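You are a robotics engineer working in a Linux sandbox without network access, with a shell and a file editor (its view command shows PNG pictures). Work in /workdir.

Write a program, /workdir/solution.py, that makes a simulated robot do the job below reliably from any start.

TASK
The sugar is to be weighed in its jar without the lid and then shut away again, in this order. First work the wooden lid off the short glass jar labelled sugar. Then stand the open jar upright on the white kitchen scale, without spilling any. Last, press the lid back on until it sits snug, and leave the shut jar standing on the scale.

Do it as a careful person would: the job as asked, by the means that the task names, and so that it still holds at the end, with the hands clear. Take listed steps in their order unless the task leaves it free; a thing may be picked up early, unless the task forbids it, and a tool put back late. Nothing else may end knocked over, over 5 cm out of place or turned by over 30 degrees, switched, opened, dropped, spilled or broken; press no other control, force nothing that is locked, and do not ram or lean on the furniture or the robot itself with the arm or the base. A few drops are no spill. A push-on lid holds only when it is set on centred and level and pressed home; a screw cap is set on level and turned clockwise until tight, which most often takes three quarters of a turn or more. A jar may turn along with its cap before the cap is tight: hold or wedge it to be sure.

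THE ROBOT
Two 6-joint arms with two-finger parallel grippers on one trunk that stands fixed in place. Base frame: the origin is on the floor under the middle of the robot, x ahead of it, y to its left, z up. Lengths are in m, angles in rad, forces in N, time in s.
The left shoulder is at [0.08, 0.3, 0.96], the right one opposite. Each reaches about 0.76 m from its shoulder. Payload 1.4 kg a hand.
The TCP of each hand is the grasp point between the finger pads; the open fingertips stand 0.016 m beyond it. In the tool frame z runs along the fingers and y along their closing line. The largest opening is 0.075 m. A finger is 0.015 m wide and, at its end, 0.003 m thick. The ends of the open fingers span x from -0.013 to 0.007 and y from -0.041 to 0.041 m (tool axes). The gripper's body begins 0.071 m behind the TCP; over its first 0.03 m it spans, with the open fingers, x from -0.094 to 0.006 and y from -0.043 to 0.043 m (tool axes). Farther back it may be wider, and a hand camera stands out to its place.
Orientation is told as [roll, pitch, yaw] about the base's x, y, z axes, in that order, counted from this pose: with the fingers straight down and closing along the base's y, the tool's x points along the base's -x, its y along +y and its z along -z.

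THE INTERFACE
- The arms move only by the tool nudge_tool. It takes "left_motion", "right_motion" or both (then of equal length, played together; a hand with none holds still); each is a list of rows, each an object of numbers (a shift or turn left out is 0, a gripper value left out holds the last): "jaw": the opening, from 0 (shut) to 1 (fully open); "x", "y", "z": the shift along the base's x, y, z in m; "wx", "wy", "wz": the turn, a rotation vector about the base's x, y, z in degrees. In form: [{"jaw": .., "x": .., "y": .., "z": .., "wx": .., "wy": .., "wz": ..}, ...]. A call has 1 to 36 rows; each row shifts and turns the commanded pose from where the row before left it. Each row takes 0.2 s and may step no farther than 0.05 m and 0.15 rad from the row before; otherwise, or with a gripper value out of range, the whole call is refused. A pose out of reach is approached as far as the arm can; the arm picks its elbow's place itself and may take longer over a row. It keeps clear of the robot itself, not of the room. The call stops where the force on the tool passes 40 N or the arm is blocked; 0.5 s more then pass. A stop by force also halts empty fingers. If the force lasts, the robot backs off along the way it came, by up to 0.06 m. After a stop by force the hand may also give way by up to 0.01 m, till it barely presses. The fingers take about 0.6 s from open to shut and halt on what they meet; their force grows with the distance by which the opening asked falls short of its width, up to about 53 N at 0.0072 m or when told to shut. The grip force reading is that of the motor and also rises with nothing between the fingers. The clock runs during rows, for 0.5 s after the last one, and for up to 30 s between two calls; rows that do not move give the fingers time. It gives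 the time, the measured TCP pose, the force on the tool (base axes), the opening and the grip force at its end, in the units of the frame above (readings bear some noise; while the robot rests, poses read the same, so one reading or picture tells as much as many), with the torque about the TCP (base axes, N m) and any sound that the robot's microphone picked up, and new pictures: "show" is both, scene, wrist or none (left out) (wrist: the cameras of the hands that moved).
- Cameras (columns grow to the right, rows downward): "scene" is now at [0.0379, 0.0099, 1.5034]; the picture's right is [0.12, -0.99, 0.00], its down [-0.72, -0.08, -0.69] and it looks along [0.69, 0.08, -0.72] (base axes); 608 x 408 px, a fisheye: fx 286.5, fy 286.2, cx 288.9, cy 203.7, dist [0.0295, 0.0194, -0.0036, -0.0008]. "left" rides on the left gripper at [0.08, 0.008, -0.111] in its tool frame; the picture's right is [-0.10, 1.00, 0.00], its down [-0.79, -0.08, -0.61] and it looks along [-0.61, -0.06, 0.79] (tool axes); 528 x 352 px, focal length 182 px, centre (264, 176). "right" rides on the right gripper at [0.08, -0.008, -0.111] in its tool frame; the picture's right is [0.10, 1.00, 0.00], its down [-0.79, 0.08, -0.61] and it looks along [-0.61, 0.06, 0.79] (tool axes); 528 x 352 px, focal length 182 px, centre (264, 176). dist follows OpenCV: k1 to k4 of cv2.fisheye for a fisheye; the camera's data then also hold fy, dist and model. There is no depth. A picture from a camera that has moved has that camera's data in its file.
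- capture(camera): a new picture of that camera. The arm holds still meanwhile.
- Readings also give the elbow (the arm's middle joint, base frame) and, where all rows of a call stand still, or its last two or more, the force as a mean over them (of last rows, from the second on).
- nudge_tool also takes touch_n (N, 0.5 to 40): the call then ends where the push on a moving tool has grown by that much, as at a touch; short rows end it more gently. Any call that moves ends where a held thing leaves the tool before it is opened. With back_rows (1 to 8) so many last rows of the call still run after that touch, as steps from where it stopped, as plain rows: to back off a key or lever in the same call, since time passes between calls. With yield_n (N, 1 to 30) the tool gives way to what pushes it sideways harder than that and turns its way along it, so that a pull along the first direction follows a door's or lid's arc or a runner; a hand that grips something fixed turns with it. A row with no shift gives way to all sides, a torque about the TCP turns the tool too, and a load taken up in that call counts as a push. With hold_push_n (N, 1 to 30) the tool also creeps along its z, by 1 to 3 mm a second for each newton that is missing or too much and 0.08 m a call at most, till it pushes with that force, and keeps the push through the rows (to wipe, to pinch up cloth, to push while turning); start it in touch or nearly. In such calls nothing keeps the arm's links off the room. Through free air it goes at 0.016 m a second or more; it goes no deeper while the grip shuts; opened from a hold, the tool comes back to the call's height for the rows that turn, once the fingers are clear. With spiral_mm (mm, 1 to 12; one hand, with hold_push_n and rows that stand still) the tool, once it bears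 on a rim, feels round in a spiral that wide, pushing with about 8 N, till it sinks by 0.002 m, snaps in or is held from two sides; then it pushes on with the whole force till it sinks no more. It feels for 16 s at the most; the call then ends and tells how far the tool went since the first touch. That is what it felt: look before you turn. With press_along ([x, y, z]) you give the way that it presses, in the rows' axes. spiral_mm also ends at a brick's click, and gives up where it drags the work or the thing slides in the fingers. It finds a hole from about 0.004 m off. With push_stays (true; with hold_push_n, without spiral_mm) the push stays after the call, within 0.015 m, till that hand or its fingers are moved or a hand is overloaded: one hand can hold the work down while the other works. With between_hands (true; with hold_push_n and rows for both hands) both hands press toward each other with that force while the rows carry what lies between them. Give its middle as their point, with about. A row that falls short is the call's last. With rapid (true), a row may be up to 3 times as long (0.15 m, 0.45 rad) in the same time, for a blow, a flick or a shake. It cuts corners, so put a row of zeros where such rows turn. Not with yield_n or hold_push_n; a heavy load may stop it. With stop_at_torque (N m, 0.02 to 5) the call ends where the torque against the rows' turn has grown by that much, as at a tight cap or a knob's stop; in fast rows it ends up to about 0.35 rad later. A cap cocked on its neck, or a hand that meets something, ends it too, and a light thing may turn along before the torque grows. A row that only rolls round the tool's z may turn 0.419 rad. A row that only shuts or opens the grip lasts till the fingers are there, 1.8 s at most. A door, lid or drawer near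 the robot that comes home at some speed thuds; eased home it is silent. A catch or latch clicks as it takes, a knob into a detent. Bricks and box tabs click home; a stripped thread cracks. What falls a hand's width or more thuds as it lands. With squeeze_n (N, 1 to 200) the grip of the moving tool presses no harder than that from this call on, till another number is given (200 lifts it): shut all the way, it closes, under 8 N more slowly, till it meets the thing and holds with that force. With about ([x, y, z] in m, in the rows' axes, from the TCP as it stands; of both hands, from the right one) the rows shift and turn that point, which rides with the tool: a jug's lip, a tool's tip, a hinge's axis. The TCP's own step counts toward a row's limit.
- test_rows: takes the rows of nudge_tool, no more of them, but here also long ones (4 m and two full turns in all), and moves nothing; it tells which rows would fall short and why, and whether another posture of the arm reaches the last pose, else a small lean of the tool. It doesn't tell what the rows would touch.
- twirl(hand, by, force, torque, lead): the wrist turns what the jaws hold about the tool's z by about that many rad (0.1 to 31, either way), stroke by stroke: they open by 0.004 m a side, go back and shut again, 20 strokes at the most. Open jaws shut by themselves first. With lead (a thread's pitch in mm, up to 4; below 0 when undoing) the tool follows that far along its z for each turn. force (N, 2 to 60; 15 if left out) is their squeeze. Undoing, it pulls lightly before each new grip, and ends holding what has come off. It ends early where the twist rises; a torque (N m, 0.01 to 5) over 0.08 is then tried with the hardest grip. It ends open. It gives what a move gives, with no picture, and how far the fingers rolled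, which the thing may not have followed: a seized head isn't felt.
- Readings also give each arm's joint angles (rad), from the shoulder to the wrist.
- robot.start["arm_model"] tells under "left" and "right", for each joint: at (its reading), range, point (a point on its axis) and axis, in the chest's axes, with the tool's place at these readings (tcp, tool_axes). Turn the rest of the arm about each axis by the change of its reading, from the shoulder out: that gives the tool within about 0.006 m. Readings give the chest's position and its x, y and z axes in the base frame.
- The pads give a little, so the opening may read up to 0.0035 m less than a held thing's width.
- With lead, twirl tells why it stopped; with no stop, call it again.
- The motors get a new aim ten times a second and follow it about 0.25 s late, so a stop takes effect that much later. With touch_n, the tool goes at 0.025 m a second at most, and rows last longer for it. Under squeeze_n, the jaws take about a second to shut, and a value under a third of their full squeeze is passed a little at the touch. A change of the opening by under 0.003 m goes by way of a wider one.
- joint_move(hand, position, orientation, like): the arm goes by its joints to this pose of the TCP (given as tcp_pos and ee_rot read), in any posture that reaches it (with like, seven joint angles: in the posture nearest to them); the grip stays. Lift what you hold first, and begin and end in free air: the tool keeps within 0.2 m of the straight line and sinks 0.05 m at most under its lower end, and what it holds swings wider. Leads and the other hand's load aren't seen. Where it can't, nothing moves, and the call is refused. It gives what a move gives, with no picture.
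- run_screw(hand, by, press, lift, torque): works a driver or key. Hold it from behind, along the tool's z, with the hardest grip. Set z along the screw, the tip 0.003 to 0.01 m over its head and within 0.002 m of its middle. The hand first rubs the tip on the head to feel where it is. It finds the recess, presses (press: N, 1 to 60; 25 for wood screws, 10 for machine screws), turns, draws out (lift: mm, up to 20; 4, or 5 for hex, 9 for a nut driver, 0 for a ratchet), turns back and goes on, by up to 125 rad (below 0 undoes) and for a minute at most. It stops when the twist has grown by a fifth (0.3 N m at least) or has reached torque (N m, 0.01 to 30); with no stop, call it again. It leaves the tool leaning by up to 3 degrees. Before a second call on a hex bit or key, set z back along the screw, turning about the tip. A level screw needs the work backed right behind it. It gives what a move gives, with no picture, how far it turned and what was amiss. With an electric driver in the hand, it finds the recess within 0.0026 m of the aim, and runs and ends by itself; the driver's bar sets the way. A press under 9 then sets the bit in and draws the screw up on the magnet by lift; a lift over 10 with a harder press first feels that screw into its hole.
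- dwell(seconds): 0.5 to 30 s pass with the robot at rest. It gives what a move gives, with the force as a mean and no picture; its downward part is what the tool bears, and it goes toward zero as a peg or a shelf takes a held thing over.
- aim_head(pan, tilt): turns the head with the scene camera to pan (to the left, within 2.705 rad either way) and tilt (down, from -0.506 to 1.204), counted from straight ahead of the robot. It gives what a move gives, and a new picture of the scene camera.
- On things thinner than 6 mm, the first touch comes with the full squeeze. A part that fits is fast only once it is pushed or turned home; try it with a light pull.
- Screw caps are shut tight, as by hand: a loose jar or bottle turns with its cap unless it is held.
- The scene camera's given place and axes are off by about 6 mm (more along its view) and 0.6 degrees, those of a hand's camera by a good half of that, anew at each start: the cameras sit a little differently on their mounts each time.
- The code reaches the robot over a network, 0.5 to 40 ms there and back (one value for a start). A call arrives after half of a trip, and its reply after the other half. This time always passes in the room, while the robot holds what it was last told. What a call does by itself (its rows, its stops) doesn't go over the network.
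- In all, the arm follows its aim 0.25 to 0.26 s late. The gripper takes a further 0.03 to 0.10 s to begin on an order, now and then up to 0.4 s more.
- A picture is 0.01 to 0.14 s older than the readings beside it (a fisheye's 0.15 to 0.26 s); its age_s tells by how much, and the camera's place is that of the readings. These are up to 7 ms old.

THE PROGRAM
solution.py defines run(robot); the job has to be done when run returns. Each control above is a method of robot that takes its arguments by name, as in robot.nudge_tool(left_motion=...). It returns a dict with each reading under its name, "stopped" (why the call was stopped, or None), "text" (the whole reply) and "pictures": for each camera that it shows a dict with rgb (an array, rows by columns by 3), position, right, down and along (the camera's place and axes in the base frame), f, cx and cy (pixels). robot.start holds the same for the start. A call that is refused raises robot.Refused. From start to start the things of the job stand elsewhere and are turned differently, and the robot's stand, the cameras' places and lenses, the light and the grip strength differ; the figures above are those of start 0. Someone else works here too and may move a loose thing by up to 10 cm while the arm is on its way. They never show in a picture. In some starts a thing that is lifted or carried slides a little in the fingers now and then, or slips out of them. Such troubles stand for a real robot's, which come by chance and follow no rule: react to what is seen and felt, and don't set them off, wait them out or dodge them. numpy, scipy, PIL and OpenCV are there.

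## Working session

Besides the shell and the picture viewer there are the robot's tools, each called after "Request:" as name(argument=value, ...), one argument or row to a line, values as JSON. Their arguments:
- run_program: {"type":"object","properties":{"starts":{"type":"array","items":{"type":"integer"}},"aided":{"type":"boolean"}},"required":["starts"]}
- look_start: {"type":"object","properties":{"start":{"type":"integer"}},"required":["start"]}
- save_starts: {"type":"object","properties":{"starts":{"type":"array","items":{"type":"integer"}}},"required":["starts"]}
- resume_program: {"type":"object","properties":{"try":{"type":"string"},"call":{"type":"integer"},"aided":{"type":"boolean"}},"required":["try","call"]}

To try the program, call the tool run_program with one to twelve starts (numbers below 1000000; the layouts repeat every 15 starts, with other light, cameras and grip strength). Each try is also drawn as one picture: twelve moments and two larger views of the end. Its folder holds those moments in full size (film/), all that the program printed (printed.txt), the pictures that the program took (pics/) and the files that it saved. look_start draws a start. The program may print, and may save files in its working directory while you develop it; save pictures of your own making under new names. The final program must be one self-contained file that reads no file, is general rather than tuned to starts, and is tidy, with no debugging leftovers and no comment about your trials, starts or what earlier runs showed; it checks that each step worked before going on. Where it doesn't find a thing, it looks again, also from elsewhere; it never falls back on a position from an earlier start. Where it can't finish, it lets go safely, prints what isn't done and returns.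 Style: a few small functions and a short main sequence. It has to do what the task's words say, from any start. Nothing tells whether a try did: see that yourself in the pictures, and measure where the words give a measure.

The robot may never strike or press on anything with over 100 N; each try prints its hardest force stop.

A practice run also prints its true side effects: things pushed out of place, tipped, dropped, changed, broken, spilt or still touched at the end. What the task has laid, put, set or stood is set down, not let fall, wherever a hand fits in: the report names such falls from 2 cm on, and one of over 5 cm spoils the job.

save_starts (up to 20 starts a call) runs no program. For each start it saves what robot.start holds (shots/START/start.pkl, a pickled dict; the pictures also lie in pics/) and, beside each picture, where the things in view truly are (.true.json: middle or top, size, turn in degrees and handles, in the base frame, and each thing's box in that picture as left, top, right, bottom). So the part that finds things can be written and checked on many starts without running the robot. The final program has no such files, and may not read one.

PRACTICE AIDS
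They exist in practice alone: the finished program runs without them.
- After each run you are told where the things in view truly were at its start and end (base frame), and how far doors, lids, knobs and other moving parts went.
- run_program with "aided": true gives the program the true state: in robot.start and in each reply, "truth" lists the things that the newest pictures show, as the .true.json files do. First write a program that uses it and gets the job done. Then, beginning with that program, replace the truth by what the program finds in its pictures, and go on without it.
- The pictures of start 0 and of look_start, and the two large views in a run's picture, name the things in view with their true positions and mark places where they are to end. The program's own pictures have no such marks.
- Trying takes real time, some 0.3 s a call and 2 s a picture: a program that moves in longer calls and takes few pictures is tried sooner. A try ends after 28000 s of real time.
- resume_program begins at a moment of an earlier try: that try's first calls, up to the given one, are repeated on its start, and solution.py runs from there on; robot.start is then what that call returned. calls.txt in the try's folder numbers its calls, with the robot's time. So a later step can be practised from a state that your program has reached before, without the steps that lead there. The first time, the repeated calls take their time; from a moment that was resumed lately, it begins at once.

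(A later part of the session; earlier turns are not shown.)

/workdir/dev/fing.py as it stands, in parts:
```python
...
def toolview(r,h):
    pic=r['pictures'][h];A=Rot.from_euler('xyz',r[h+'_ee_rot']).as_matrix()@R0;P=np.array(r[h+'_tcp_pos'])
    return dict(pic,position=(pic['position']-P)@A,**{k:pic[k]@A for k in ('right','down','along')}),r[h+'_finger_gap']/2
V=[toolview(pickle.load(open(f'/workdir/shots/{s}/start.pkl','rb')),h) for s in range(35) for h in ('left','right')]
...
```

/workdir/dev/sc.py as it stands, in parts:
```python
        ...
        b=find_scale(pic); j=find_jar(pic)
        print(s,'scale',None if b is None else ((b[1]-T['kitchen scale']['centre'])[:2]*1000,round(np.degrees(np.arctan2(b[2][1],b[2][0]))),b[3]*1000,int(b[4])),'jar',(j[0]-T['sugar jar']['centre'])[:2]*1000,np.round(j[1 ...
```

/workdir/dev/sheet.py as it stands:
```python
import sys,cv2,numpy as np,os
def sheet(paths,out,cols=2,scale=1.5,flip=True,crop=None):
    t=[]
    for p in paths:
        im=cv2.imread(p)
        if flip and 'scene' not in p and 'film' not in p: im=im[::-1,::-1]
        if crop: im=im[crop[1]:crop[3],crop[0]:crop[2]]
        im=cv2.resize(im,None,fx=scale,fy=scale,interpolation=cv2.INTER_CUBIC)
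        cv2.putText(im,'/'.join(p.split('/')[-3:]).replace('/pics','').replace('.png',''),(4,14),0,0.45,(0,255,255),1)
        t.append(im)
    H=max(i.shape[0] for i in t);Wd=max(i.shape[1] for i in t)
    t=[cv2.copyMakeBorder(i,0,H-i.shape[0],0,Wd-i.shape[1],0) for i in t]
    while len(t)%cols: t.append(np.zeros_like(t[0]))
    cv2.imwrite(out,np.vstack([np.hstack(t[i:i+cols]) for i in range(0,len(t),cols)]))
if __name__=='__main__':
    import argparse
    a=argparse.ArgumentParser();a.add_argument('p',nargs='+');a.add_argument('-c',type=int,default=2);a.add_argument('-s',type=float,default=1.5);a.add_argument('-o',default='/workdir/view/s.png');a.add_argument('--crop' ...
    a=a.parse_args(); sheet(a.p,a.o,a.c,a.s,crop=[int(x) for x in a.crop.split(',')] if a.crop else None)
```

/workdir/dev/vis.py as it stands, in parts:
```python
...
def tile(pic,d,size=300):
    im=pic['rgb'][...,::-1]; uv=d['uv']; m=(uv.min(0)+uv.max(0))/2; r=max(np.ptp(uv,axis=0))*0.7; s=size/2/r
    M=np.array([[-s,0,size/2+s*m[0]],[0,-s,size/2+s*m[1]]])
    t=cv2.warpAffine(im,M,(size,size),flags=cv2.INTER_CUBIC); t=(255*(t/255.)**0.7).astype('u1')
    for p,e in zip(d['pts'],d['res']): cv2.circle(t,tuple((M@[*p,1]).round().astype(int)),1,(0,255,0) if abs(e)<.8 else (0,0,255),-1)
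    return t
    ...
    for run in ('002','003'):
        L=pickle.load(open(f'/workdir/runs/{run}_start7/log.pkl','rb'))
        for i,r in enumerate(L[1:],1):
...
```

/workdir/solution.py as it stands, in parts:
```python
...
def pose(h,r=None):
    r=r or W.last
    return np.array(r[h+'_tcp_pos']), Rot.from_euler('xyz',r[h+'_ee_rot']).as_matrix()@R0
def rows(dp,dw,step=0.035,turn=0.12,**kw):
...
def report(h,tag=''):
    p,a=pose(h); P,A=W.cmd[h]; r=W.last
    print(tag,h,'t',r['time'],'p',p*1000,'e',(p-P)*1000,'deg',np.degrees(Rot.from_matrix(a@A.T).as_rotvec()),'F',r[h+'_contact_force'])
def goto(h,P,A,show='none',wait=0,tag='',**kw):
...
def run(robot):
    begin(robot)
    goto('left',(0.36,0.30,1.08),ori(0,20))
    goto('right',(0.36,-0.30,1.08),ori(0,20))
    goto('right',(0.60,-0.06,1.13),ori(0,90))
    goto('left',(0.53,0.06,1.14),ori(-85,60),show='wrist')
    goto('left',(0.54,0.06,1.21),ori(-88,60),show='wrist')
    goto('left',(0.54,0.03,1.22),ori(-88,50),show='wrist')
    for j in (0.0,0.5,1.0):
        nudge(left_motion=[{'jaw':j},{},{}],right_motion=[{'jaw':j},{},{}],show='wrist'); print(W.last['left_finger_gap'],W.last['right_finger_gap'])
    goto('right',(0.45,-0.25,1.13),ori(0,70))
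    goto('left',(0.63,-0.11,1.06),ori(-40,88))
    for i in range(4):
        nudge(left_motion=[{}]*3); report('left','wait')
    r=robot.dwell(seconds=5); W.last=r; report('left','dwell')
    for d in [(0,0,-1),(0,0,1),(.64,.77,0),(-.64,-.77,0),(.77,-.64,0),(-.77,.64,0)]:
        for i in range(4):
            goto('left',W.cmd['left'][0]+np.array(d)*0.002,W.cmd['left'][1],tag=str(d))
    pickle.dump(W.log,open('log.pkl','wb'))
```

View /workdir/view/s.png

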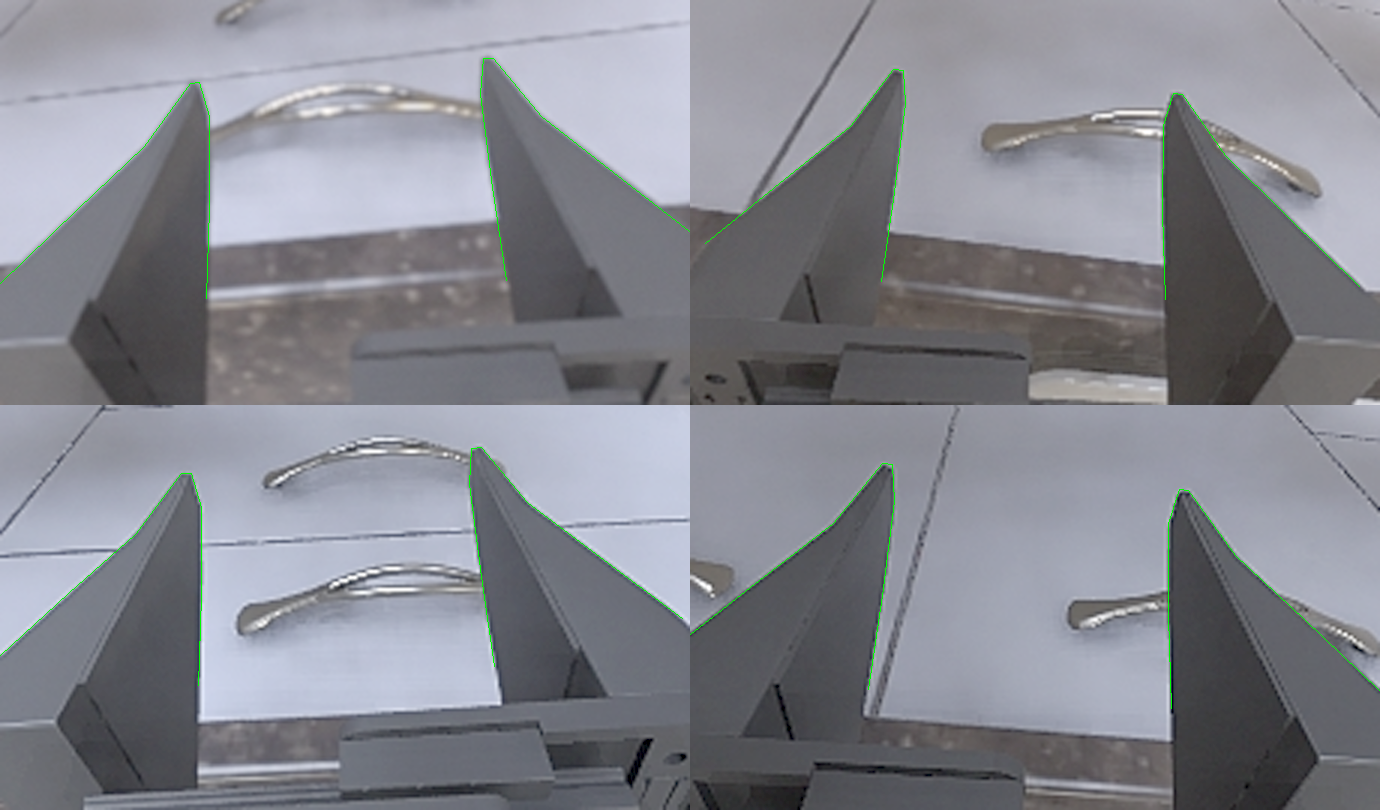

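```bash
cd /workdir/dev; cat > lib.py <<'E'
import pickle
import cv2
import numpy as np
from scipy.ndimage import gaussian_filter1d
from scipy.spatial.transform import Rotation as Rot
np.set_printoptions(precision=1,suppress=True,linewidth=200)
UP=np.array([0,0,1.])
DOWNWARD=np.diag([-1.,1,-1])
LID_R=0.0355
def ring(r,z,n=48):
    t=np.linspace(0,2*np.pi,n,endpoint=False); return np.c_[r*np.cos(t),r*np.sin(t),np.full(n,z)]
LID=np.r_[ring(LID_R,-0.01),ring(LID_R,0.0085),ring(LID_R-0.0015,0.01)]
FINGER=np.array([[-33.5,0,-24],[-21,0,-4],[-5.1,0,16],[6,0,16],[6,2.6,16],[6,7.4,-10.7],[6,15.5,-30],[6,23,-48]])/1000
def facing(az,th):
    return Rot.from_euler('ZY',[az,-th],degrees=True).as_matrix()@DOWNWARD
def heading(az): return np.array([np.cos(np.radians(az)),np.sin(np.radians(az)),0])
def axes(pic): return np.stack([pic['right'],pic['down'],pic['along']],1)
def project(pic,pts):
    c=(pts-pic['position'])@axes(pic)
    if 'dist' in pic:
        r=np.hypot(c[...,0],c[...,1])+1e-9; t=np.arctan2(r,c[...,2])
        s=t*np.polyval(np.r_[pic['dist'][::-1],1],t*t)/r
    else: s=1/np.maximum(c[...,2],1e-3)
    return c[...,:2]*s[...,None]*[pic['f'],pic.get('fy',pic['f'])]+[pic['cx']-.5,pic['cy']-.5]
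def sample(im,uv):
    return cv2.remap(im,uv.astype('f4'),None,cv2.INTER_LINEAR,borderMode=cv2.BORDER_REPLICATE)
def room_turn(pic):
    g=cv2.cvtColor(pic['rgb'],cv2.COLOR_RGB2GRAY)
    g=cv2.resize(g,None,fx=2,fy=2,interpolation=cv2.INTER_CUBIC)
    g=np.clip(g*(150/np.percentile(g,75)),0,255).astype(np.uint8)
    seg=cv2.createLineSegmentDetector().detect(g)[0].reshape(-1,2,2)/2+0.25
    mid=seg.mean(1); ln=np.linalg.norm(seg[:,0]-seg[:,1],axis=1)
    keep=(ln>10)&~((np.abs(mid[:,0]-pic['cx'])<150)&(mid[:,1]>135))
    seg,ln=seg[keep],ln[keep]
    rays=np.concatenate([(seg-[pic['cx'],pic['cy']])/pic['f'],np.ones((len(seg),2,1))],2)@axes(pic).T
    n=np.cross(rays[:,0],rays[:,1]); n/=np.linalg.norm(n,axis=1)[:,None]
    sig=0.004+0.25/ln
    grid=np.radians(np.arange(-9,9.1,1.5))
    cand=Rot.from_rotvec(np.stack(np.meshgrid(grid,grid,grid),-1).reshape(-1,3)).as_matrix()
    miss=np.abs(cand@n.T).min(1)
    R=cand[np.argmax((np.sqrt(ln)*np.exp(-0.5*(miss/(sig+0.01))**2)).sum(1))]
    for it in range(15):
        m=n@R.T; k=np.abs(m).argmin(1); res=m[np.arange(len(m)),k]
        Jc=np.cross(m,np.eye(3)[k])
        w=1/sig**2/(1+(res/(sig*(2 if it<5 else 1)))**2)**2
        H=(Jc*w[:,None]).T@Jc+np.eye(3)*100
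        R=Rot.from_rotvec(-np.linalg.solve(H,Jc.T@(w*res))).as_matrix()@R
    return R,np.degrees(np.sqrt(np.linalg.eigvalsh(np.linalg.inv(H)).max()))
def hull(shape):
    def edges(pic,c,R):
        pts=c+shape@R.T
        uv=project(pic,pts); h=cv2.convexHull(uv.astype('f4'),returnPoints=False)[:,0]
        return along_line(pic,pts[np.r_[h,h[0]]])
    return edges
def along_line(pic,pts,step=2.0):
    uv=project(pic,pts); d=np.diff(uv,axis=0); ln=np.linalg.norm(d,axis=1)+1e-9; s=np.r_[0,np.cumsum(ln)]
    t=np.arange(step/2,s[-1],step); k=np.searchsorted(s,t)-1
    return np.stack([np.interp(t,s,pts[:,i]) for i in range(3)],1),(d[:,::-1]*[1,-1]/ln[:,None])[k]
def fingers(gap):
    def edges(pic,c,R):
        one=FINGER+[0,gap/2,0]
        parts=[along_line(pic,c+p@R.T) for p in (one,one[::-1]*[1,-1,1])]
        return [np.concatenate(a) for a in zip(*parts)]
    return edges
def fit(pic,edges,c,feat,reaches,hide=None,R=np.eye(3),tilt=0,dbg=None):
    c=np.array(c,float)
    for reach in reaches:
        P,n=edges(pic,c,R); uv=project(pic,P)
        ok=(uv>3).all(1)&(uv<np.array(pic['rgb'].shape[1::-1])-4).all(1)
        if hide is not None: ok&=sample(hide,uv[None])[0]<0.5
        P,n,uv=P[ok],n[ok],uv[ok]
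        if len(P)<10: return c,R,0
        t=np.arange(-reach-3,reach+3.01,0.25)
        prof=sample(feat,uv[:,None]+t[None,:,None]*n[:,None])
        g=gaussian_filter1d(prof,3,axis=1,order=1)*4
        g=np.maximum(g,0) if g.ndim==2 else np.linalg.norm(g,axis=2)
        g=g*np.exp(-0.5*(t/reach)**2*0.5)*(np.abs(t)<=reach)
        k=g.argmax(1); off=t[k]; w0=np.clip(g.max(1)/(np.percentile(g.max(1),60)+1e-9),0,1)
        moves=[np.tile(e,(len(P),1)) for e in np.eye(3)]+[np.cross(e,P-c) for e in np.eye(3)[:2*bool(tilt)]]
        Jm=np.stack([((project(pic,P+1e-4*m)-uv)*n).sum(1)/1e-4 for m in moves],1)
        x=np.zeros(len(moves)); res=off
        for s in (reach,reach/2,reach/3,max(reach/4,.5)):
            w=w0/(1+(res/s)**2)
            x=np.linalg.solve((Jm*w[:,None]).T@Jm+np.diag([1e3]*3+[1.]*(len(moves)-3)),Jm.T@(w*off)); res=off-Jm@x
        c=c+x[:3]
        if tilt: R=Rot.from_rotvec([x[3],x[4],0]).as_matrix()@R
    if dbg is not None: dbg.update(uv=uv,pts=uv+off[:,None]*n,res=res,w=w0)
    return c,R,np.mean((np.abs(res)<0.8)*(w0>.2))
def woodness(rgb):
    L=np.log(cv2.GaussianBlur(rgb.astype('f4'),(0,0),0.8)+6)
    grey=np.median((L-L.mean(2,keepdims=True))[L.mean(2)>np.median(L)],axis=0)
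    L=L-grey; rg=L[...,0]-L[...,1]; gb=L[...,1]-L[...,2]
    return (np.interp(rg,[0.08,0.2,0.55,0.8],[0,1,1,0])*np.interp(gb,[-0.02,0.08],[0,1])).astype('f4')
def seek(pic,edges,guess,span,hide=None,inner=None,R=np.eye(3)):
    ray=guess-pic['position']; d=np.linalg.norm(ray); step=2.2*(ray@pic['along'])/pic['f']
    fwd=ray/d; side=np.cross([0,0,1],fwd); side/=np.linalg.norm(side); up=np.cross(fwd,side)
    im=cv2.GaussianBlur(np.sqrt(pic['rgb'].astype('f4')),(0,0),1.3)
    grad=[cv2.Sobel(im,-1,*k,scale=1/8) for k in ((1,0),(0,1))]
    if hide is not None: grad=[g*(1-hide[...,None]) for g in grad]
    a,b=np.meshgrid(np.arange(-span,span,step),np.arange(-span,span,step*3))
    flat=a.reshape(-1,1)*side+b.reshape(-1,1)*fwd
    out=[]
    for h in np.arange(-span,span,step):
        c=guess+h*up; P,n=edges(pic,c,R); k=np.linspace(0,len(P)-1,48).astype(int); P,n=P[k],n[k]
        uv=project(pic,P+flat[:,None]); gx,gy=(sample(g,uv) for g in grad)
        across=np.linalg.norm(gx*n[:,:1]+gy*n[:,1:],axis=2); along=np.linalg.norm(gx*n[:,1:]-gy*n[:,:1],axis=2)
        sc=(np.maximum(across-along,0)/(across+0.2)).mean(1)
        if inner is not None: sc+=0.4*sample(inner,project(pic,c+0.7*(P-c)+flat[:,None])).mean(1)
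        out.append((sc.max(),c+flat[sc.argmax()]))
    return max(out,key=lambda o:o[0])
def find_lid(pic,guess,span=0.03,tilt=0,dbg=None,hide=None):
    sc,c=seek(pic,hull(LID),np.array(guess,float),span,hide,woodness(pic['rgb']))
    c,R,q=fit(pic,hull(LID),c,np.sqrt(pic['rgb'].astype('f4')),(3,2,2,1.5),hide,tilt=tilt,dbg=dbg)
    if dbg is not None: dbg.update(sc=sc)
    return c,R,q
def rows(dp,dw,step=0.035,turn=0.12):
    n=int(max(1,np.ceil(np.linalg.norm(dp)/step),np.ceil(np.linalg.norm(dw)/turn)))
    return [dict(zip(('x','y','z','wx','wy','wz'),np.r_[dp,np.degrees(dw)]/n))]*n
LOG=[]
class Hand:
    def __init__(s,robot,name):
        s.robot,s.name,s.r=robot,name,robot.start
        s.turn=np.eye(3); s.mount=np.zeros(3); s.lead=np.zeros(6)
    def calibrate(s):
        pic=s.r['pictures'][s.name]
        c,_,q=fit(pic,fingers(s.gap),s.pos,np.sqrt(pic['rgb'].astype('f4').mean(2)),(10,8,6,4,3,2,2),R=s.rot)
        s.mount=(s.pos-c)@s.rot
        print(s.name,'mount',s.mount*1e3,q)
    pos=property(lambda s:np.array(s.r[s.name+'_tcp_pos']))
    rot=property(lambda s:s.turn@Rot.from_euler('xyz',s.r[s.name+'_ee_rot']).as_matrix()@DOWNWARD)
    gap=property(lambda s:s.r[s.name+'_finger_gap'])
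    force=property(lambda s:np.array(s.r[s.name+'_contact_force']))
    def play(s,rw,**kw):
        s.r=s.robot.nudge_tool(**{s.name+'_motion':rw},**kw)
        LOG.append(s.r)
        extra=[l for l in s.r['text'].split('\n') if not l.startswith(('left_','right_','chest','head','time','left joints','right joints'))]
        if extra or s.r['stopped']: print('   !!',s.r['stopped'],extra)
    def miss(s,P,A):
        return np.r_[P-s.pos,s.turn.T@Rot.from_matrix(A@s.rot.T).as_rotvec()]
    def go(s,P,A=None,step=0.035,**kw):
        A=s.rot if A is None else A
        e=s.miss(P,A)
        s.play(rows(e[:3]-s.lead[:3],e[3:]-s.lead[3:],step)+[{}],**kw)
        s.lead=s.miss(P,A)
        if s.r['stopped']: s.lead[:]=0
    def settle(s,P,A,tol=0.001,n=8):
        for i in range(n):
            e=s.miss(P,A)
            print('     settle',s.name,e[:3]*1e3,np.degrees(e[3:]),s.force)
            if np.linalg.norm(e[:3])<tol and np.linalg.norm(e[3:])<0.012: break
            s.play(rows(e[:3],e[3:])); s.lead+=s.miss(P,A)
    def look(s):
        s.play([{}],show='wrist')
        pic=s.r['pictures'][s.name]; s.turn=np.eye(3); A=s.rot
        s.turn,sd=room_turn(pic)
        s.pic=dict(pic,position=s.pos+s.turn@(pic['position']-s.pos+A@s.mount),**{k:s.turn@pic[k] for k in ('right','down','along')})
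        s.r['view']=dict(s.pic,rgb=None,hand=s.name,tcp=s.pos,rot=s.rot)
        print('  look',len(LOG),s.name,'turn',np.degrees(Rot.from_matrix(s.turn).as_rotvec()),round(sd,2))
        return s.pic
    def say(s,tag):
        print(tag,s.name,'t',s.r['time'],s.pos*1e3,'F',s.force,'T',s.r[s.name+'_ft_torque'],'gap',s.gap,s.r[s.name+'_grip_force'])
def truth(r,name):
    return ([o for o in r['truth'] if o['name']==name] or [None])[0]
def tell(r):
    for n in ('sugar jar','sugar jar lid'):
        o=truth(r,n)
        if o: print('      true',n,o['centre'],o['tilt'],o['yaw'])
E
cat > e4.py <<'E'
def run(robot):
    try: main(robot)
    finally: pickle.dump(LOG,open('log.pkl','wb'))
def main(robot):
    L,R=Hand(robot,'left'),Hand(robot,'right')
    L.calibrate(); R.calibrate()
    lid=np.array(truth(robot.start,'sugar jar lid')['centre'])
    L.go(np.array([0.36,0.3,1.05]),facing(0,20)); R.go(np.array([0.36,-0.3,1.05]),facing(0,20))
    az=np.degrees(np.arctan2(lid[1]-0.3,lid[0]-0.06)); A=facing(az,80); d=heading(az)
    L.go(lid-0.1*d+0.04*UP,A)
    for back,up in ((0.05,0.01),(0.03,0.003),(0.0,0.003)):
        lid,_,q=find_lid(L.look(),lid); print('lid',lid*1e3,q,'rel',(lid-L.pos)@facing(az,90)*1e3)
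        P=lid-back*d+up*UP
        L.go(P,A,step=0.015); L.settle(P,A)
    lid,_,q=find_lid(L.look(),lid,0.01); print('lid',lid*1e3,q,'rel',(lid-L.pos)@facing(az,90)*1e3); tell(L.r)
    L.play([{'jaw':0},{},{}]); L.say('gripped')
    lid,Rl,q=find_lid(L.look(),lid,0.01,1); print('lid',lid*1e3,q,'rel',(lid-L.pos)@facing(az,90)*1e3,Rl[:,2]*57.3); tell(L.r)
    L.go(L.pos+0.03*UP,A,step=0.01); L.say('lifted')
    lid,Rl,q=find_lid(L.look(),L.pos,0.01,1); print('lid',lid*1e3,q,'rel',(lid-L.pos)@facing(az,90)*1e3,Rl[:,2]*57.3); tell(L.r)
    Wp=np.array([0.58,0.02,1.085]); A=facing(-70,80)
    L.go(Wp,A,step=0.02); L.look(); L.settle(Wp,A,0.003)
    lid,Rl,q=find_lid(L.look(),L.pos,0.01,1); print('lid',lid*1e3,q,'rel',(lid-L.pos)@facing(-70,90)*1e3,Rl[:,2]*57.3); tell(L.r)
    B=facing(70,90); d=heading(70)
    R.go(lid-0.075*UP-0.12*d+0.02*UP,B)
    for back in (0.08,0.05):
        lid,_,q=find_lid(R.look(),lid); print('lid',lid*1e3,q,'rel',(lid-R.pos)@B*1e3)
        P=lid-back*d-0.073*UP
        R.go(P,B,step=0.015); R.settle(P,B)
    lid,_,q=find_lid(R.look(),lid); print('lid',lid*1e3,q,'rel',(lid-R.pos)@B*1e3); tell(R.r)
E
cat lib.py e4.py > ../solution.py
```

```text
(no output)
```

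Request:
run_program(
  starts=[7],
  aided=true,
)

```text
start 7: the program ran to its end; ended at 44 s after 38 calls; force stops 0; side effects: jar sugar/cap is still touched; picture: runs/006_start7/film.png
truly, at the start (base frame, m): sugar jar middle [0.581, 0.047, 0.934], turned 81.0 degrees; kitchen scale pan top [0.63, -0.112, 0.898], turned 0.0 degrees; kitchen scale middle [0.63, -0.13, 0.889], turned 0.0 degrees; sugar jar lid middle [0.581, 0.047, 0.987], turned 81.0 degrees; cutlery drawer middle [0.748, 0.335, 0.743], slid to 0.0 (shut 0.0, open 0.4)
truly, at the end (base frame, m): sugar jar middle [0.58, 0.02, 1.023], turned 37.0 degrees; kitchen scale pan top [0.63, -0.112, 0.898], turned 0.0 degrees; sugar jar lid middle [0.58, 0.021, 1.076], turned 37.0 degrees; kitchen scale middle [0.63, -0.13, 0.889], turned 0.0 degrees; slice of bread middle [0.884, -0.3, 0.893]; side plate middle [0.885, -0.3, 0.89], turned -90.0 degrees; mug middle [0.915, 0.255, 0.927], turned -155.0 degrees
truly, parts that move: cutlery drawer slides from 0 (shut) to 400 (open) mm: 0 at the start, 0 to 0 on the way, 0 at the end; kitchen scale tare button slides from 0 (shut) to 2 (open) mm: -0 at the start, -0 to -0 on the way, -0 at the end
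0.  -0.2  2.1] [-0.  -0.2  0.1] [-0.7  1.   0.1]
     settle left [-0.2  0.1  1.3] [ 0.1 -0.1  0.2] [-2.4  1.5 -0.9]
     settle left [-0.5 -0.4  1.1] [ 0.  -0.1 -0.2] [-1.   0.6 -0.4]
     settle left [-0.5 -0.4  0.9] [ 0.  -0.1 -0.2] [ 1.3  0.7 -0.7]
     settle left [-0.3  0.3  0.7] [-0.  -0.1 -0. ] [ 2.8 -2.  -1.6]
  look 19 left turn [-1.5  2.7  2. ] 0.21
lid [580.2  44.1 996.3] 0.8321167883211679 rel [ 1.2 -0.3 -0.6]
      true sugar jar [0.581, 0.047, 0.934] 0 81.0
      true sugar jar lid [0.581, 0.047, 0.987] 0 81.0
gripped left t 22.9 [581.   44.2 997.5] F [ 1.5 -0.5 -0.8] T [-0.09, -0.13, 0.03] gap 0.068 58.8
  look 21 left turn [-1.6  2.7  2.1] 0.22
lid [579.8  44.3 996.1] 0.9492753623188406 rel [ 1.4 -0.4 -1.1] [-0.2  0.3 57.3]
      true sugar jar [0.581, 0.047, 0.934] 0 81.0
      true sugar jar lid [0.581, 0.047, 0.987] 0 81.0
lifted left t 25.1 [ 578.4   47.2 1000.2] F [ 0.  -0.1 -3.4] T [-0.11, -0.18, 0.01] gap 0.068 58.9
  look 23 left turn [-1.4  2.7  2.1] 0.23
lid [576.7  47.6 998.5] 0.9347826086956522 rel [ 1.6 -0.5 -1.7] [ 2.7 -1.  57.2]
      true sugar jar [0.574, 0.05, 0.936] 3 81.0
      true sugar jar lid [0.577, 0.049, 0.989] 3 81.0
  look 25 left turn [0.2 4.3 1.9] 0.26
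     settle left [ 2.7 -2.8 23.6] [-2.5 -6.8 -1.3] [-6.   0.8 -5.3]
     settle left [-4.3  1.5  7.1] [-0.1 -0.8 -0. ] [ 0.7 -0.6 -2.5]
     settle left [-2.1  1.   8.6] [-0.1 -1.2  0.5] [11.1 -3.2 -0.8]
     settle left [ 0.6  0.6 -2.5] [ 0.1 -0.1  0.4] [ 6.4 -1.8 -3. ]
  look 29 left turn [0.  4.5 1.5] 0.26
lid [ 578.7   20.7 1085.6] 0.9420289855072463 rel [ 1.8 -0.2 -1.5] [ 0.2  1.1 57.3]
      true sugar jar [0.58, 0.02, 1.023] 1 37.0
      true sugar jar lid [0.581, 0.021, 1.076] 1 37.0
  look 31 right turn [-1.5 -1.3 -0. ] 0.25
lid [ 580.    20.1 1074.9] 0.6111111111111112 rel [-44.1  -0.4 121.6]
     settle right [ 2.7  1.4 -1.2] [ 0.3 -0.1 -0.4] [-3.9 -1.4  0.8]
     settle right [-0.3  0.3  0.1] [-0.  -0.2 -0.1] [-5.7 -0.8  1.4]
  look 34 right turn [-1.6 -1.3  0.1] 0.26
lid [ 579.3   14.9 1065.8] 0.36904761904761907 rel [-63.9  -0.7  75.1]
     settle right [ 1.9  1.5 -4.9] [-0.1  0.2 -0.2] [-3.7 -1.2  0.9]
     settle right [ 0.9 -0.2  2. ] [ 0.  -0.4 -0.2] [-3.5 -0.8  1.7]
     settle right [-0.8 -0.1  0.1] [0.1 0.  0. ] [-2.1 -0.2 -0.3]
  look 38 right turn [-1.6 -1.2  0.1] 0.29
lid [ 579.4   15.3 1063. ] 0.40217391304347827 rel [-70.3   0.7  50. ]
      true sugar jar [0.58, 0.02, 1.023] 1 37.0
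      true sugar jar lid [0.58, 0.021, 1.076] 1 37.0
```

```bash
cd /workdir; head -28 runs/006_start7/printed.txt; P=runs/006_start7/pics;  python3 dev/sheet.py $(ls $P/*_left.png | sed -n '5p;8p') $(ls $P/*_right.png | sed -n '2p;4p') -s 1.6
```

```text
left mount [-3.2  2.9 -2.3] 0.9818181818181818
right mount [-1.2 -0.7  3.4] 0.9421965317919075
  look 4 left turn [-1.7  2.3  2.1] 0.19
lid [580.8  44.4 994. ] 0.8395061728395061 rel [ 38.   -3.3 101.2]
     settle left [ 1.8 -2.2  0.6] [ 0.1 -0.6 -0.4] [-4.1  2.1 -0.3]
     settle left [-0.   0.1  0.6] [ 0.3 -0.2  0.1] [-2.3  1.4 -0.4]
  look 7 left turn [-1.6  2.5  2. ] 0.23
lid [581.5  44.6 995.2] 1.0 rel [ 8.2  0.5 50.5]
     settle left [ 2.3 -1.2 -0.3] [ 0.1 -0.1  0.2] [-5.7  3.3 -0.1]
     settle left [ 0.2 -0.2 -1.4] [ 0.2 -0.   0.1] [-3.   1.6  0.2]
     settle left [-0.5 -0.2  0.5] [-0.1 -0.1 -0.3] [-3.6  2.5  0.8]
  look 11 left turn [-1.7  2.6  1.9] 0.23
lid [580.6  44.4 995.3] 1.0 rel [ 2.5 -0.8 28.9]
     settle left [ 1.5 -1.5 -5.3] [ 0.2  0.4 -0.2] [-3.2  2.5  1.4]
     settle left [0.5 0.1 3.9] [-0.1 -0.4  0.1] [-3.3  2.2  1.8]
     settle left [-0.  -0.2  2.1] [-0.  -0.2  0.1] [-0.7  1.   0.1]
     settle left [-0.2  0.1  1.3] [ 0.1 -0.1  0.2] [-2.4  1.5 -0.9]
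     settle left [-0.5 -0.4  1.1] [ 0.  -0.1 -0.2] [-1.   0.6 -0.4]
     settle left [-0.5 -0.4  0.9] [ 0.  -0.1 -0.2] [ 1.3  0.7 -0.7]
     settle left [-0.3  0.3  0.7] [-0.  -0.1 -0. ] [ 2.8 -2.  -1.6]
  look 19 left turn [-1.5  2.7  2. ] 0.21
lid [580.2  44.1 996.3] 0.8321167883211679 rel [ 1.2 -0.3 -0.6]
      true sugar jar [0.581, 0.047, 0.934] 0 81.0
      true sugar jar lid [0.581, 0.047, 0.987] 0 81.0
gripped left t 22.9 [581.   44.2 997.5] F [ 1.5 -0.5 -0.8] T [-0.09, -0.13, 0.03] gap 0.068 58.8
  look 21 left turn [-1.6  2.7  2.1] 0.22
lid [579.8  44.3 996.1] 0.9492753623188406 rel [ 1.4 -0.4 -1.1] [-0.2  0.3 57.3]
      true sugar jar [0.581, 0.047, 0.934] 0 81.0
```

View /workdir/view/s.png

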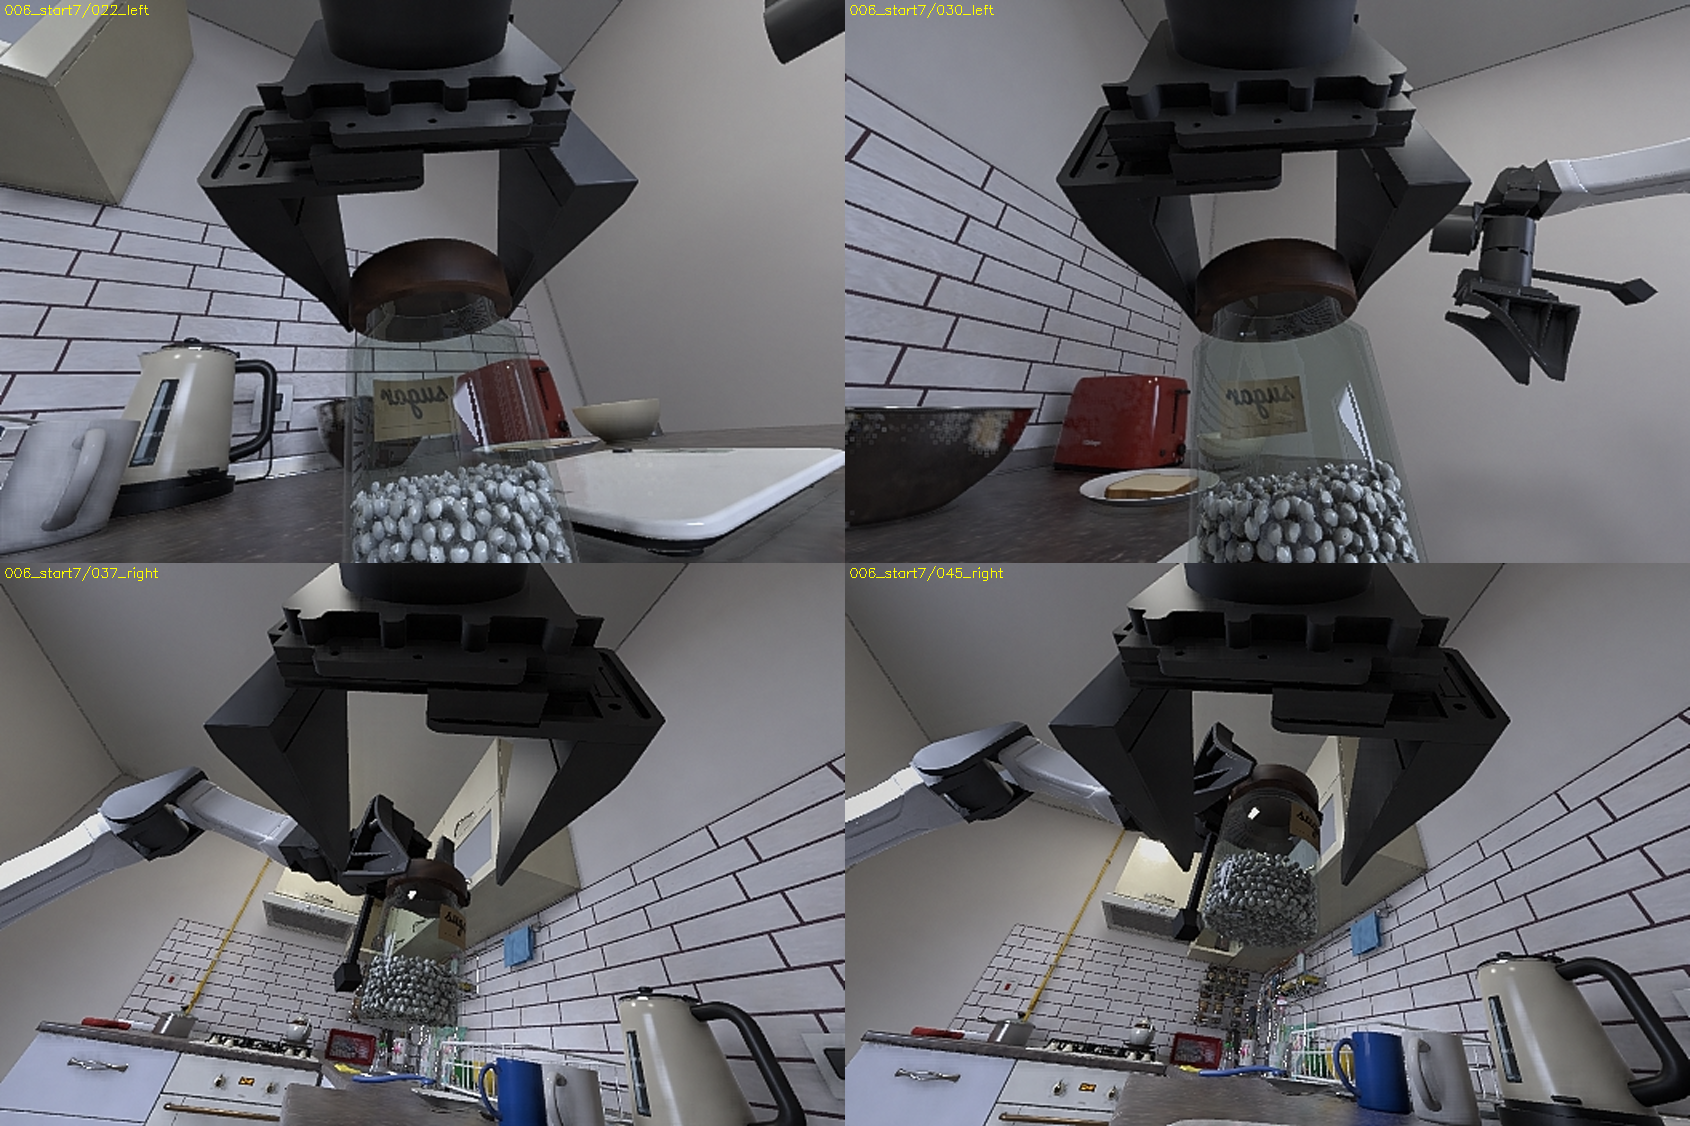

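```bash
cd /workdir/dev; cat > util.py <<'E'
from lib import *
import glob
def load(run):
    d=glob.glob(f'/workdir/runs/{run:03d}_*')[0]
    return pickle.load(open(d+'/log.pkl','rb'))
def views(run):
    out={}
    for i,r in enumerate(load(run),1):
        if 'view' in r: out[i]=dict(r['view'],rgb=r['pictures'][r['view']['hand']]['rgb'],truth=r.get('truth'),r=r)
    return out
def crop(pic,uv,size=300,margin=0.65,gamma=0.7,pts=None,res=None,lines=(),label=None):
    im=pic['rgb'][...,::-1]; m=(uv.min(0)+uv.max(0))/2; r=max(np.ptp(uv,axis=0))*margin; s=size/2/r
    k=1 if 'dist' in pic else -1
    M=np.array([[k*s,0,size/2-k*s*m[0]],[0,k*s,size/2-k*s*m[1]]])
    t=cv2.warpAffine(im,M,(size,size),flags=cv2.INTER_CUBIC); t=(255*(t/255.)**gamma).astype('u1')
    if pts is not None:
        for i,p in enumerate(pts): cv2.circle(t,tuple((M@[*p,1]).round().astype(int)),1,(0,255,0) if res is None or abs(res[i])<.8 else (0,0,255),-1 if size<400 else 0)
    for l in lines: cv2.polylines(t,[(np.c_[l,np.ones(len(l))]@M.T).round().astype('i4')],False,(0,255,255),1)
    if label: cv2.putText(t,str(label),(3,13),0,.45,(0,255,255))
    return t
def tile(pic,d,size=300,label=None): return crop(pic,d['uv'],size,pts=d['pts'],res=d['res'],label=label)
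def grid(ts,cols,out='/workdir/view/s.png'):
    ts=list(ts)
    while len(ts)%cols: ts.append(np.zeros_like(ts[0]))
    cv2.imwrite(out,np.vstack([np.hstack(ts[i:i+cols]) for i in range(0,len(ts),cols)]))
E
python3 - <<'E'
from util import *
V=views(6); print(list(V))
def unwrap(pic,c,R=np.eye(3),s=6000):
    # image as function of (tangent radius, height)
    r,z=np.meshgrid(np.arange(-.045,.045,1/s),np.arange(.018,-.112,-1/s))
    d=(pic['position']-c)@R; D=np.hypot(*d[:2]); f=np.r_[d[:2]/D,0]; side=np.cross(UP,f)
    P=(r*r/D)[...,None]*f+(r*np.sqrt(1-(r/D)**2))[...,None]*side+z[...,None]*UP
    im=sample(pic['rgb'][...,::-1].copy(),project(pic,c+P@R.T)); im=(255*(im/255.)**.7).astype('u1')
    for k in range(-110,20,10): y=int((.018-k/1000)*s); cv2.line(im,(0,y),(25,y),(0,255,0)); cv2.putText(im,str(k),(26,y+4),0,.4,(0,0,255))
    for k in (-36,-30,30,36):
        x=int((k/1000+.045)*s); im[::6,x]=(0,255,0)
    return im
ts=[]
for i,g in ((29,(578.7,20.7,1085.6)),(11,(580.6,44.4,995.3)),(4,(580.8,44.4,994.))):
    c,R,q=find_lid(V[i],np.array(g)/1e3,0.01,int(i==29)); ts.append(unwrap(V[i],c,R))
grid(ts,3)
E
```

```text
[4, 7, 11, 19, 21, 23, 25, 29, 31, 34, 38]
```

View /workdir/view/s.png

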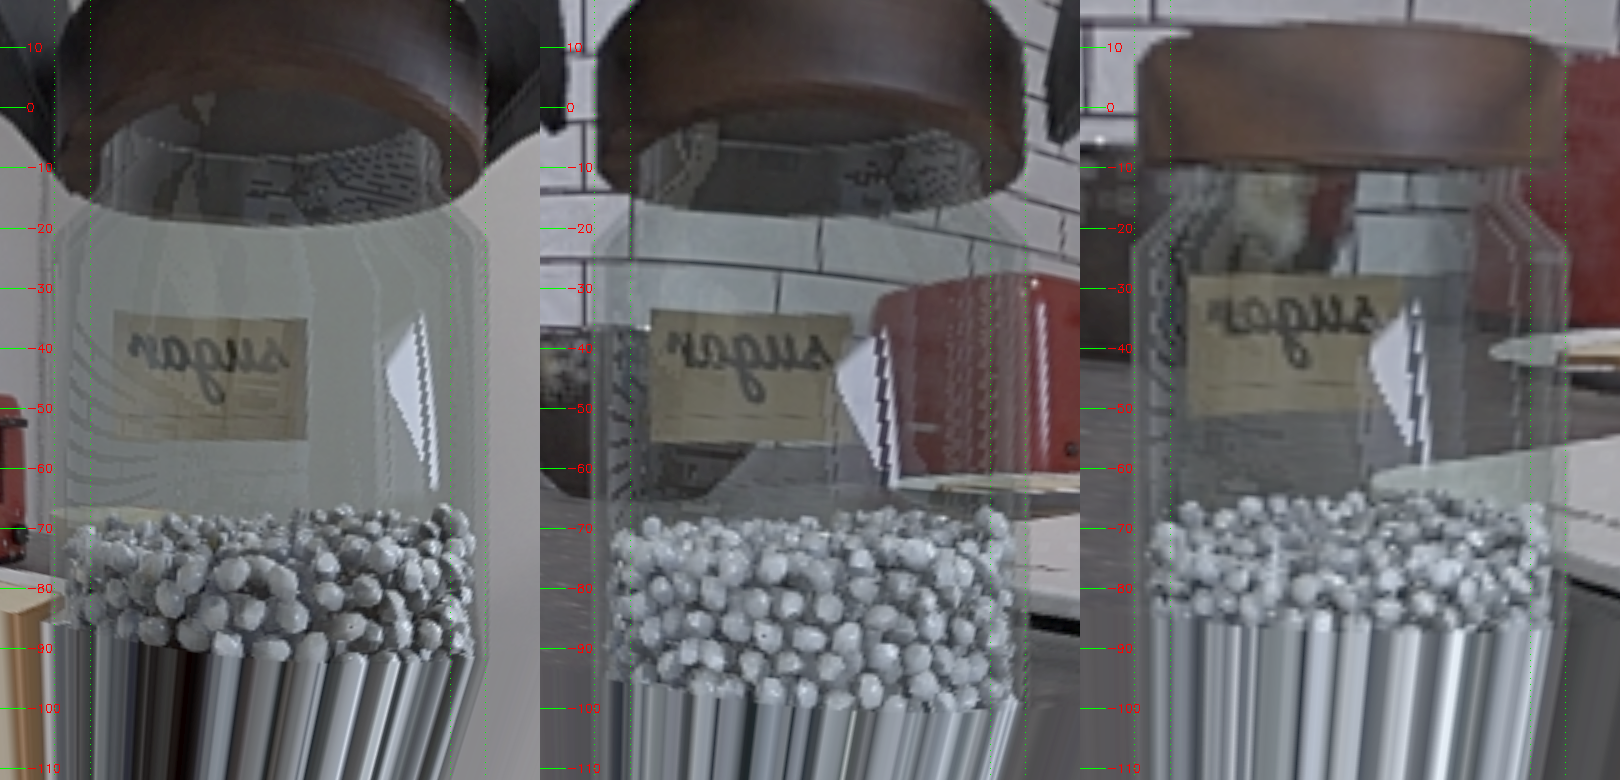

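```bash
cd /workdir/dev; cat > e5.py <<'E'
def run(robot):
    try: main(robot)
    finally: pickle.dump(LOG,open('log.pkl','wb'))
def both(L,R,lr,rr,**kw):
    L.r=R.r=L.robot.nudge_tool(left_motion=lr,right_motion=rr,**kw); LOG.append(L.r)
    extra=[l for l in L.r['text'].split('\n') if not l.startswith(('left_','right_','chest','head','time','left joints','right joints'))]
    if extra or L.r['stopped']: print('   !!',L.r['stopped'],extra)
def main(robot):
    import os; print(os.getcwd(), os.path.exists('/workdir/dev/lib.py'))
    L,R=Hand(robot,'left'),Hand(robot,'right')
    L.mount=np.array([-3.2,2.9,-2.3])/1e3; R.mount=np.array([-1.2,-0.7,3.4])/1e3
    R.turn=Rot.from_rotvec(np.radians([-1.6,-1.2,0.1])).as_matrix(); L.turn=Rot.from_rotvec(np.radians([0,4.5,1.5])).as_matrix()
    lid=np.array([580,20.1,1074.9])/1e3
    B=facing(70,90); d=heading(70)
    for back in (0.03,0.0):
        P=lid-back*d-0.073*UP
        R.go(P,B,step=0.015); R.settle(P,B,0.0015); R.look()
    tell(R.r)
    R.play([{'jaw':0},{},{}]); R.say('gripped'); L.r=R.r; L.say('')
    both(L,R,[{}],[{}],show='both'); tell(L.r)
    for i in range(8):
        both(L,R,[{'z':0.004}]*2+[{}]*2,[{'z':-0.004}]*2+[{}]*2,show='wrist' if i%2 else 'none')
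        L.say(i); R.say(i); print('   dz',(L.pos-R.pos)[2]*1e3)
        if i%2: tell(L.r)
        if (L.pos-R.pos)[2]>0.11: break
E
cat lib.py e5.py > ../solution.py
```

```text
(no output)
```

Request:
resume_program(
  try="006_start7",
  call=38,
  aided=true,
)

```text
start 7: the program ran to its end; ended at 53 s after 9 calls; force stops 0; side effects: kitchen scale is still touched; jar sugar/cap is still touched; picture: runs/007_start7/film.png
truly, at the start (base frame, m): sugar jar middle [0.581, 0.047, 0.934], turned 81.0 degrees; kitchen scale pan top [0.63, -0.112, 0.898], turned 0.0 degrees; kitchen scale middle [0.63, -0.13, 0.889], turned 0.0 degrees; sugar jar lid middle [0.581, 0.047, 0.987], turned 81.0 degrees; cutlery drawer middle [0.748, 0.335, 0.743], slid to 0.0 (shut 0.0, open 0.4)
truly, at the end (base frame, m): sugar jar middle [0.572, 0.025, 0.934], turned 37.0 degrees; sugar jar lid middle [0.583, 0.02, 1.105], turned 37.0 degrees; kitchen scale middle [0.63, -0.13, 0.889], turned 0.0 degrees; mug middle [0.915, 0.255, 0.927], turned -155.0 degrees; cutlery drawer middle [0.748, 0.335, 0.743], slid to 0.0 (shut 0.0, open 0.4)
truly, parts that move: cutlery drawer slides from 0 (shut) to 400 (open) mm: 0 at the start, 0 to 0 on the way, 0 at the end
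/workdir/runs/007_start7 True
     settle right [-0.8  1.5 -5.4] [-0.4  0.8 -0. ] [-5.1 -2.8  1.7]
     settle right [-0.2 -0.7 -0.4] [0.2 0.1 0.2] [-3.2 -0.8  2. ]
  look 3 right turn [-1.7 -1.2  0.2] 0.23
     settle right [ 0.1  0.4 -5. ] [-0.1  0.7  0.1] [-4.1 -1.9  1.8]
   !! None ['heard: pop']
     settle right [-0.6  0.1 -1.1] [0.2 0.2 0.1] [-4.8 -3.   1. ]
  look 6 right turn [-1.8 -1.3  0.2] 0.28
      true sugar jar [0.572, 0.025, 0.934] 0 37.0
      true sugar jar lid [0.582, 0.021, 1.087] 3 37.0
gripped right t 51.1 [ 581.4   20.4 1003.4] F [-5.3 -1.9  0.5] T [-0.02, -0.03, 0.04] gap 0.0 45.8
 left t 51.1 [ 580.6   19.9 1099.4] F [ 2.  -1.1 -2.1] T [0.03, 0.13, 0.1] gap 0.0679 59.0
      true sugar jar [0.572, 0.025, 0.934] 0 37.0
      true sugar jar lid [0.582, 0.021, 1.088] 3 37.0
0 left t 53.2 [ 581.2   19.4 1116.2] F [ 0.6 -1.  -3.3] T [-0.03, -0.09, 0.08] gap 0.0679 58.4
0 right t 53.2 [ 581.6   20.8 1003.5] F [-4.5 -2.2  3.4] T [-0.37, 0.22, -0.13] gap 0.0 45.4
   dz 112.70000000000002
```

```bash
cd /workdir; python3 - <<'E'
import sys; sys.path.insert(0,'dev')
from util import *
for i,r in enumerate(load(7),1):
    print(i,r['time'],r['left_tcp_pos'],r['left_contact_force'],r['right_tcp_pos'],r['right_contact_force'],[ (o['name'],o['centre'],o['tilt']) for o in r.get('truth',[]) if 'sugar' in o['name']], r.get('heard'))
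E
P=runs/007_start7/pics; ls $P | grep png; python3 dev/sheet.py $(ls $P/*_right.png | sed -n '2p;3p') $(ls $P/*_left.png | sed -n '2p') $(ls $P/*_scene.png | tail -1) -s 1.5
```

```text
1 44.5 [0.5791, 0.0201, 1.0866] [5.5, -1.8, -2.9] [0.5705, -0.0096, 1.0073] [-5.1, -2.8, 1.7] [('sugar jar', [0.58, 0.021, 1.021], 0), ('sugar jar lid', [0.58, 0.021, 1.074], 0)] None
2 45.3 [0.5791, 0.02, 1.0866] [4.8, -1.6, -2.9] [0.5699, -0.0074, 1.0023] [-3.2, -0.8, 2.0] [('sugar jar', [0.58, 0.021, 1.021], 0), ('sugar jar lid', [0.58, 0.021, 1.074], 0)] None
3 46.0 [0.579, 0.0201, 1.0866] [4.7, -1.5, -2.6] [0.5699, -0.0074, 1.0025] [-4.0, -1.5, 0.3] [('sugar jar', [0.58, 0.021, 1.021], 0), ('sugar jar lid', [0.58, 0.021, 1.074], 0)] None
4 47.9 [0.5792, 0.0203, 1.0867] [4.4, -1.4, -2.7] [0.5799, 0.0197, 1.0069] [-4.1, -1.9, 1.8] [('sugar jar', [0.58, 0.021, 1.021], 0), ('sugar jar lid', [0.58, 0.022, 1.074], 0)] None
5 48.6 [0.5804, 0.0198, 1.0987] [1.6, -1.0, -3.1] [0.5806, 0.02, 1.003] [-4.8, -3.0, 1.0] [('sugar jar', [0.572, 0.025, 0.934], 0), ('sugar jar lid', [0.582, 0.021, 1.087], 3)] pop
6 49.4 [0.5805, 0.0198, 1.099] [3.2, -0.7, -2.2] [0.5806, 0.02, 1.0032] [-5.5, -2.5, 1.4] [('sugar jar', [0.572, 0.025, 0.934], 0), ('sugar jar lid', [0.582, 0.021, 1.087], 3)] None
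7 51.1 [0.5806, 0.0199, 1.0994] [2.0, -1.1, -2.1] [0.5814, 0.0204, 1.0034] [-5.3, -1.9, 0.5] [('sugar jar', [0.572, 0.025, 0.934], 0), ('sugar jar lid', [0.582, 0.021, 1.088], 3)] None
8 51.8 [0.5806, 0.0199, 1.0995] [2.1, -0.9, -2.9] [0.5814, 0.0204, 1.0034] [-4.2, -2.6, 0.9] [('sugar jar', [0.572, 0.025, 0.934], 0), ('sugar jar lid', [0.582, 0.021, 1.088], 3)] None
9 53.2 [0.5812, 0.0194, 1.1162] [0.6, -1.0, -3.3] [0.5816, 0.0208, 1.0035] [-4.5, -2.2, 3.4] [('sugar jar', [0.572, 0.025, 0.934], 0), ('sugar jar lid', [0.583, 0.02, 1.105], 5)] None
046_right.png
049_right.png
053_right.png
055_left.png
055_right.png
055_scene.png
```

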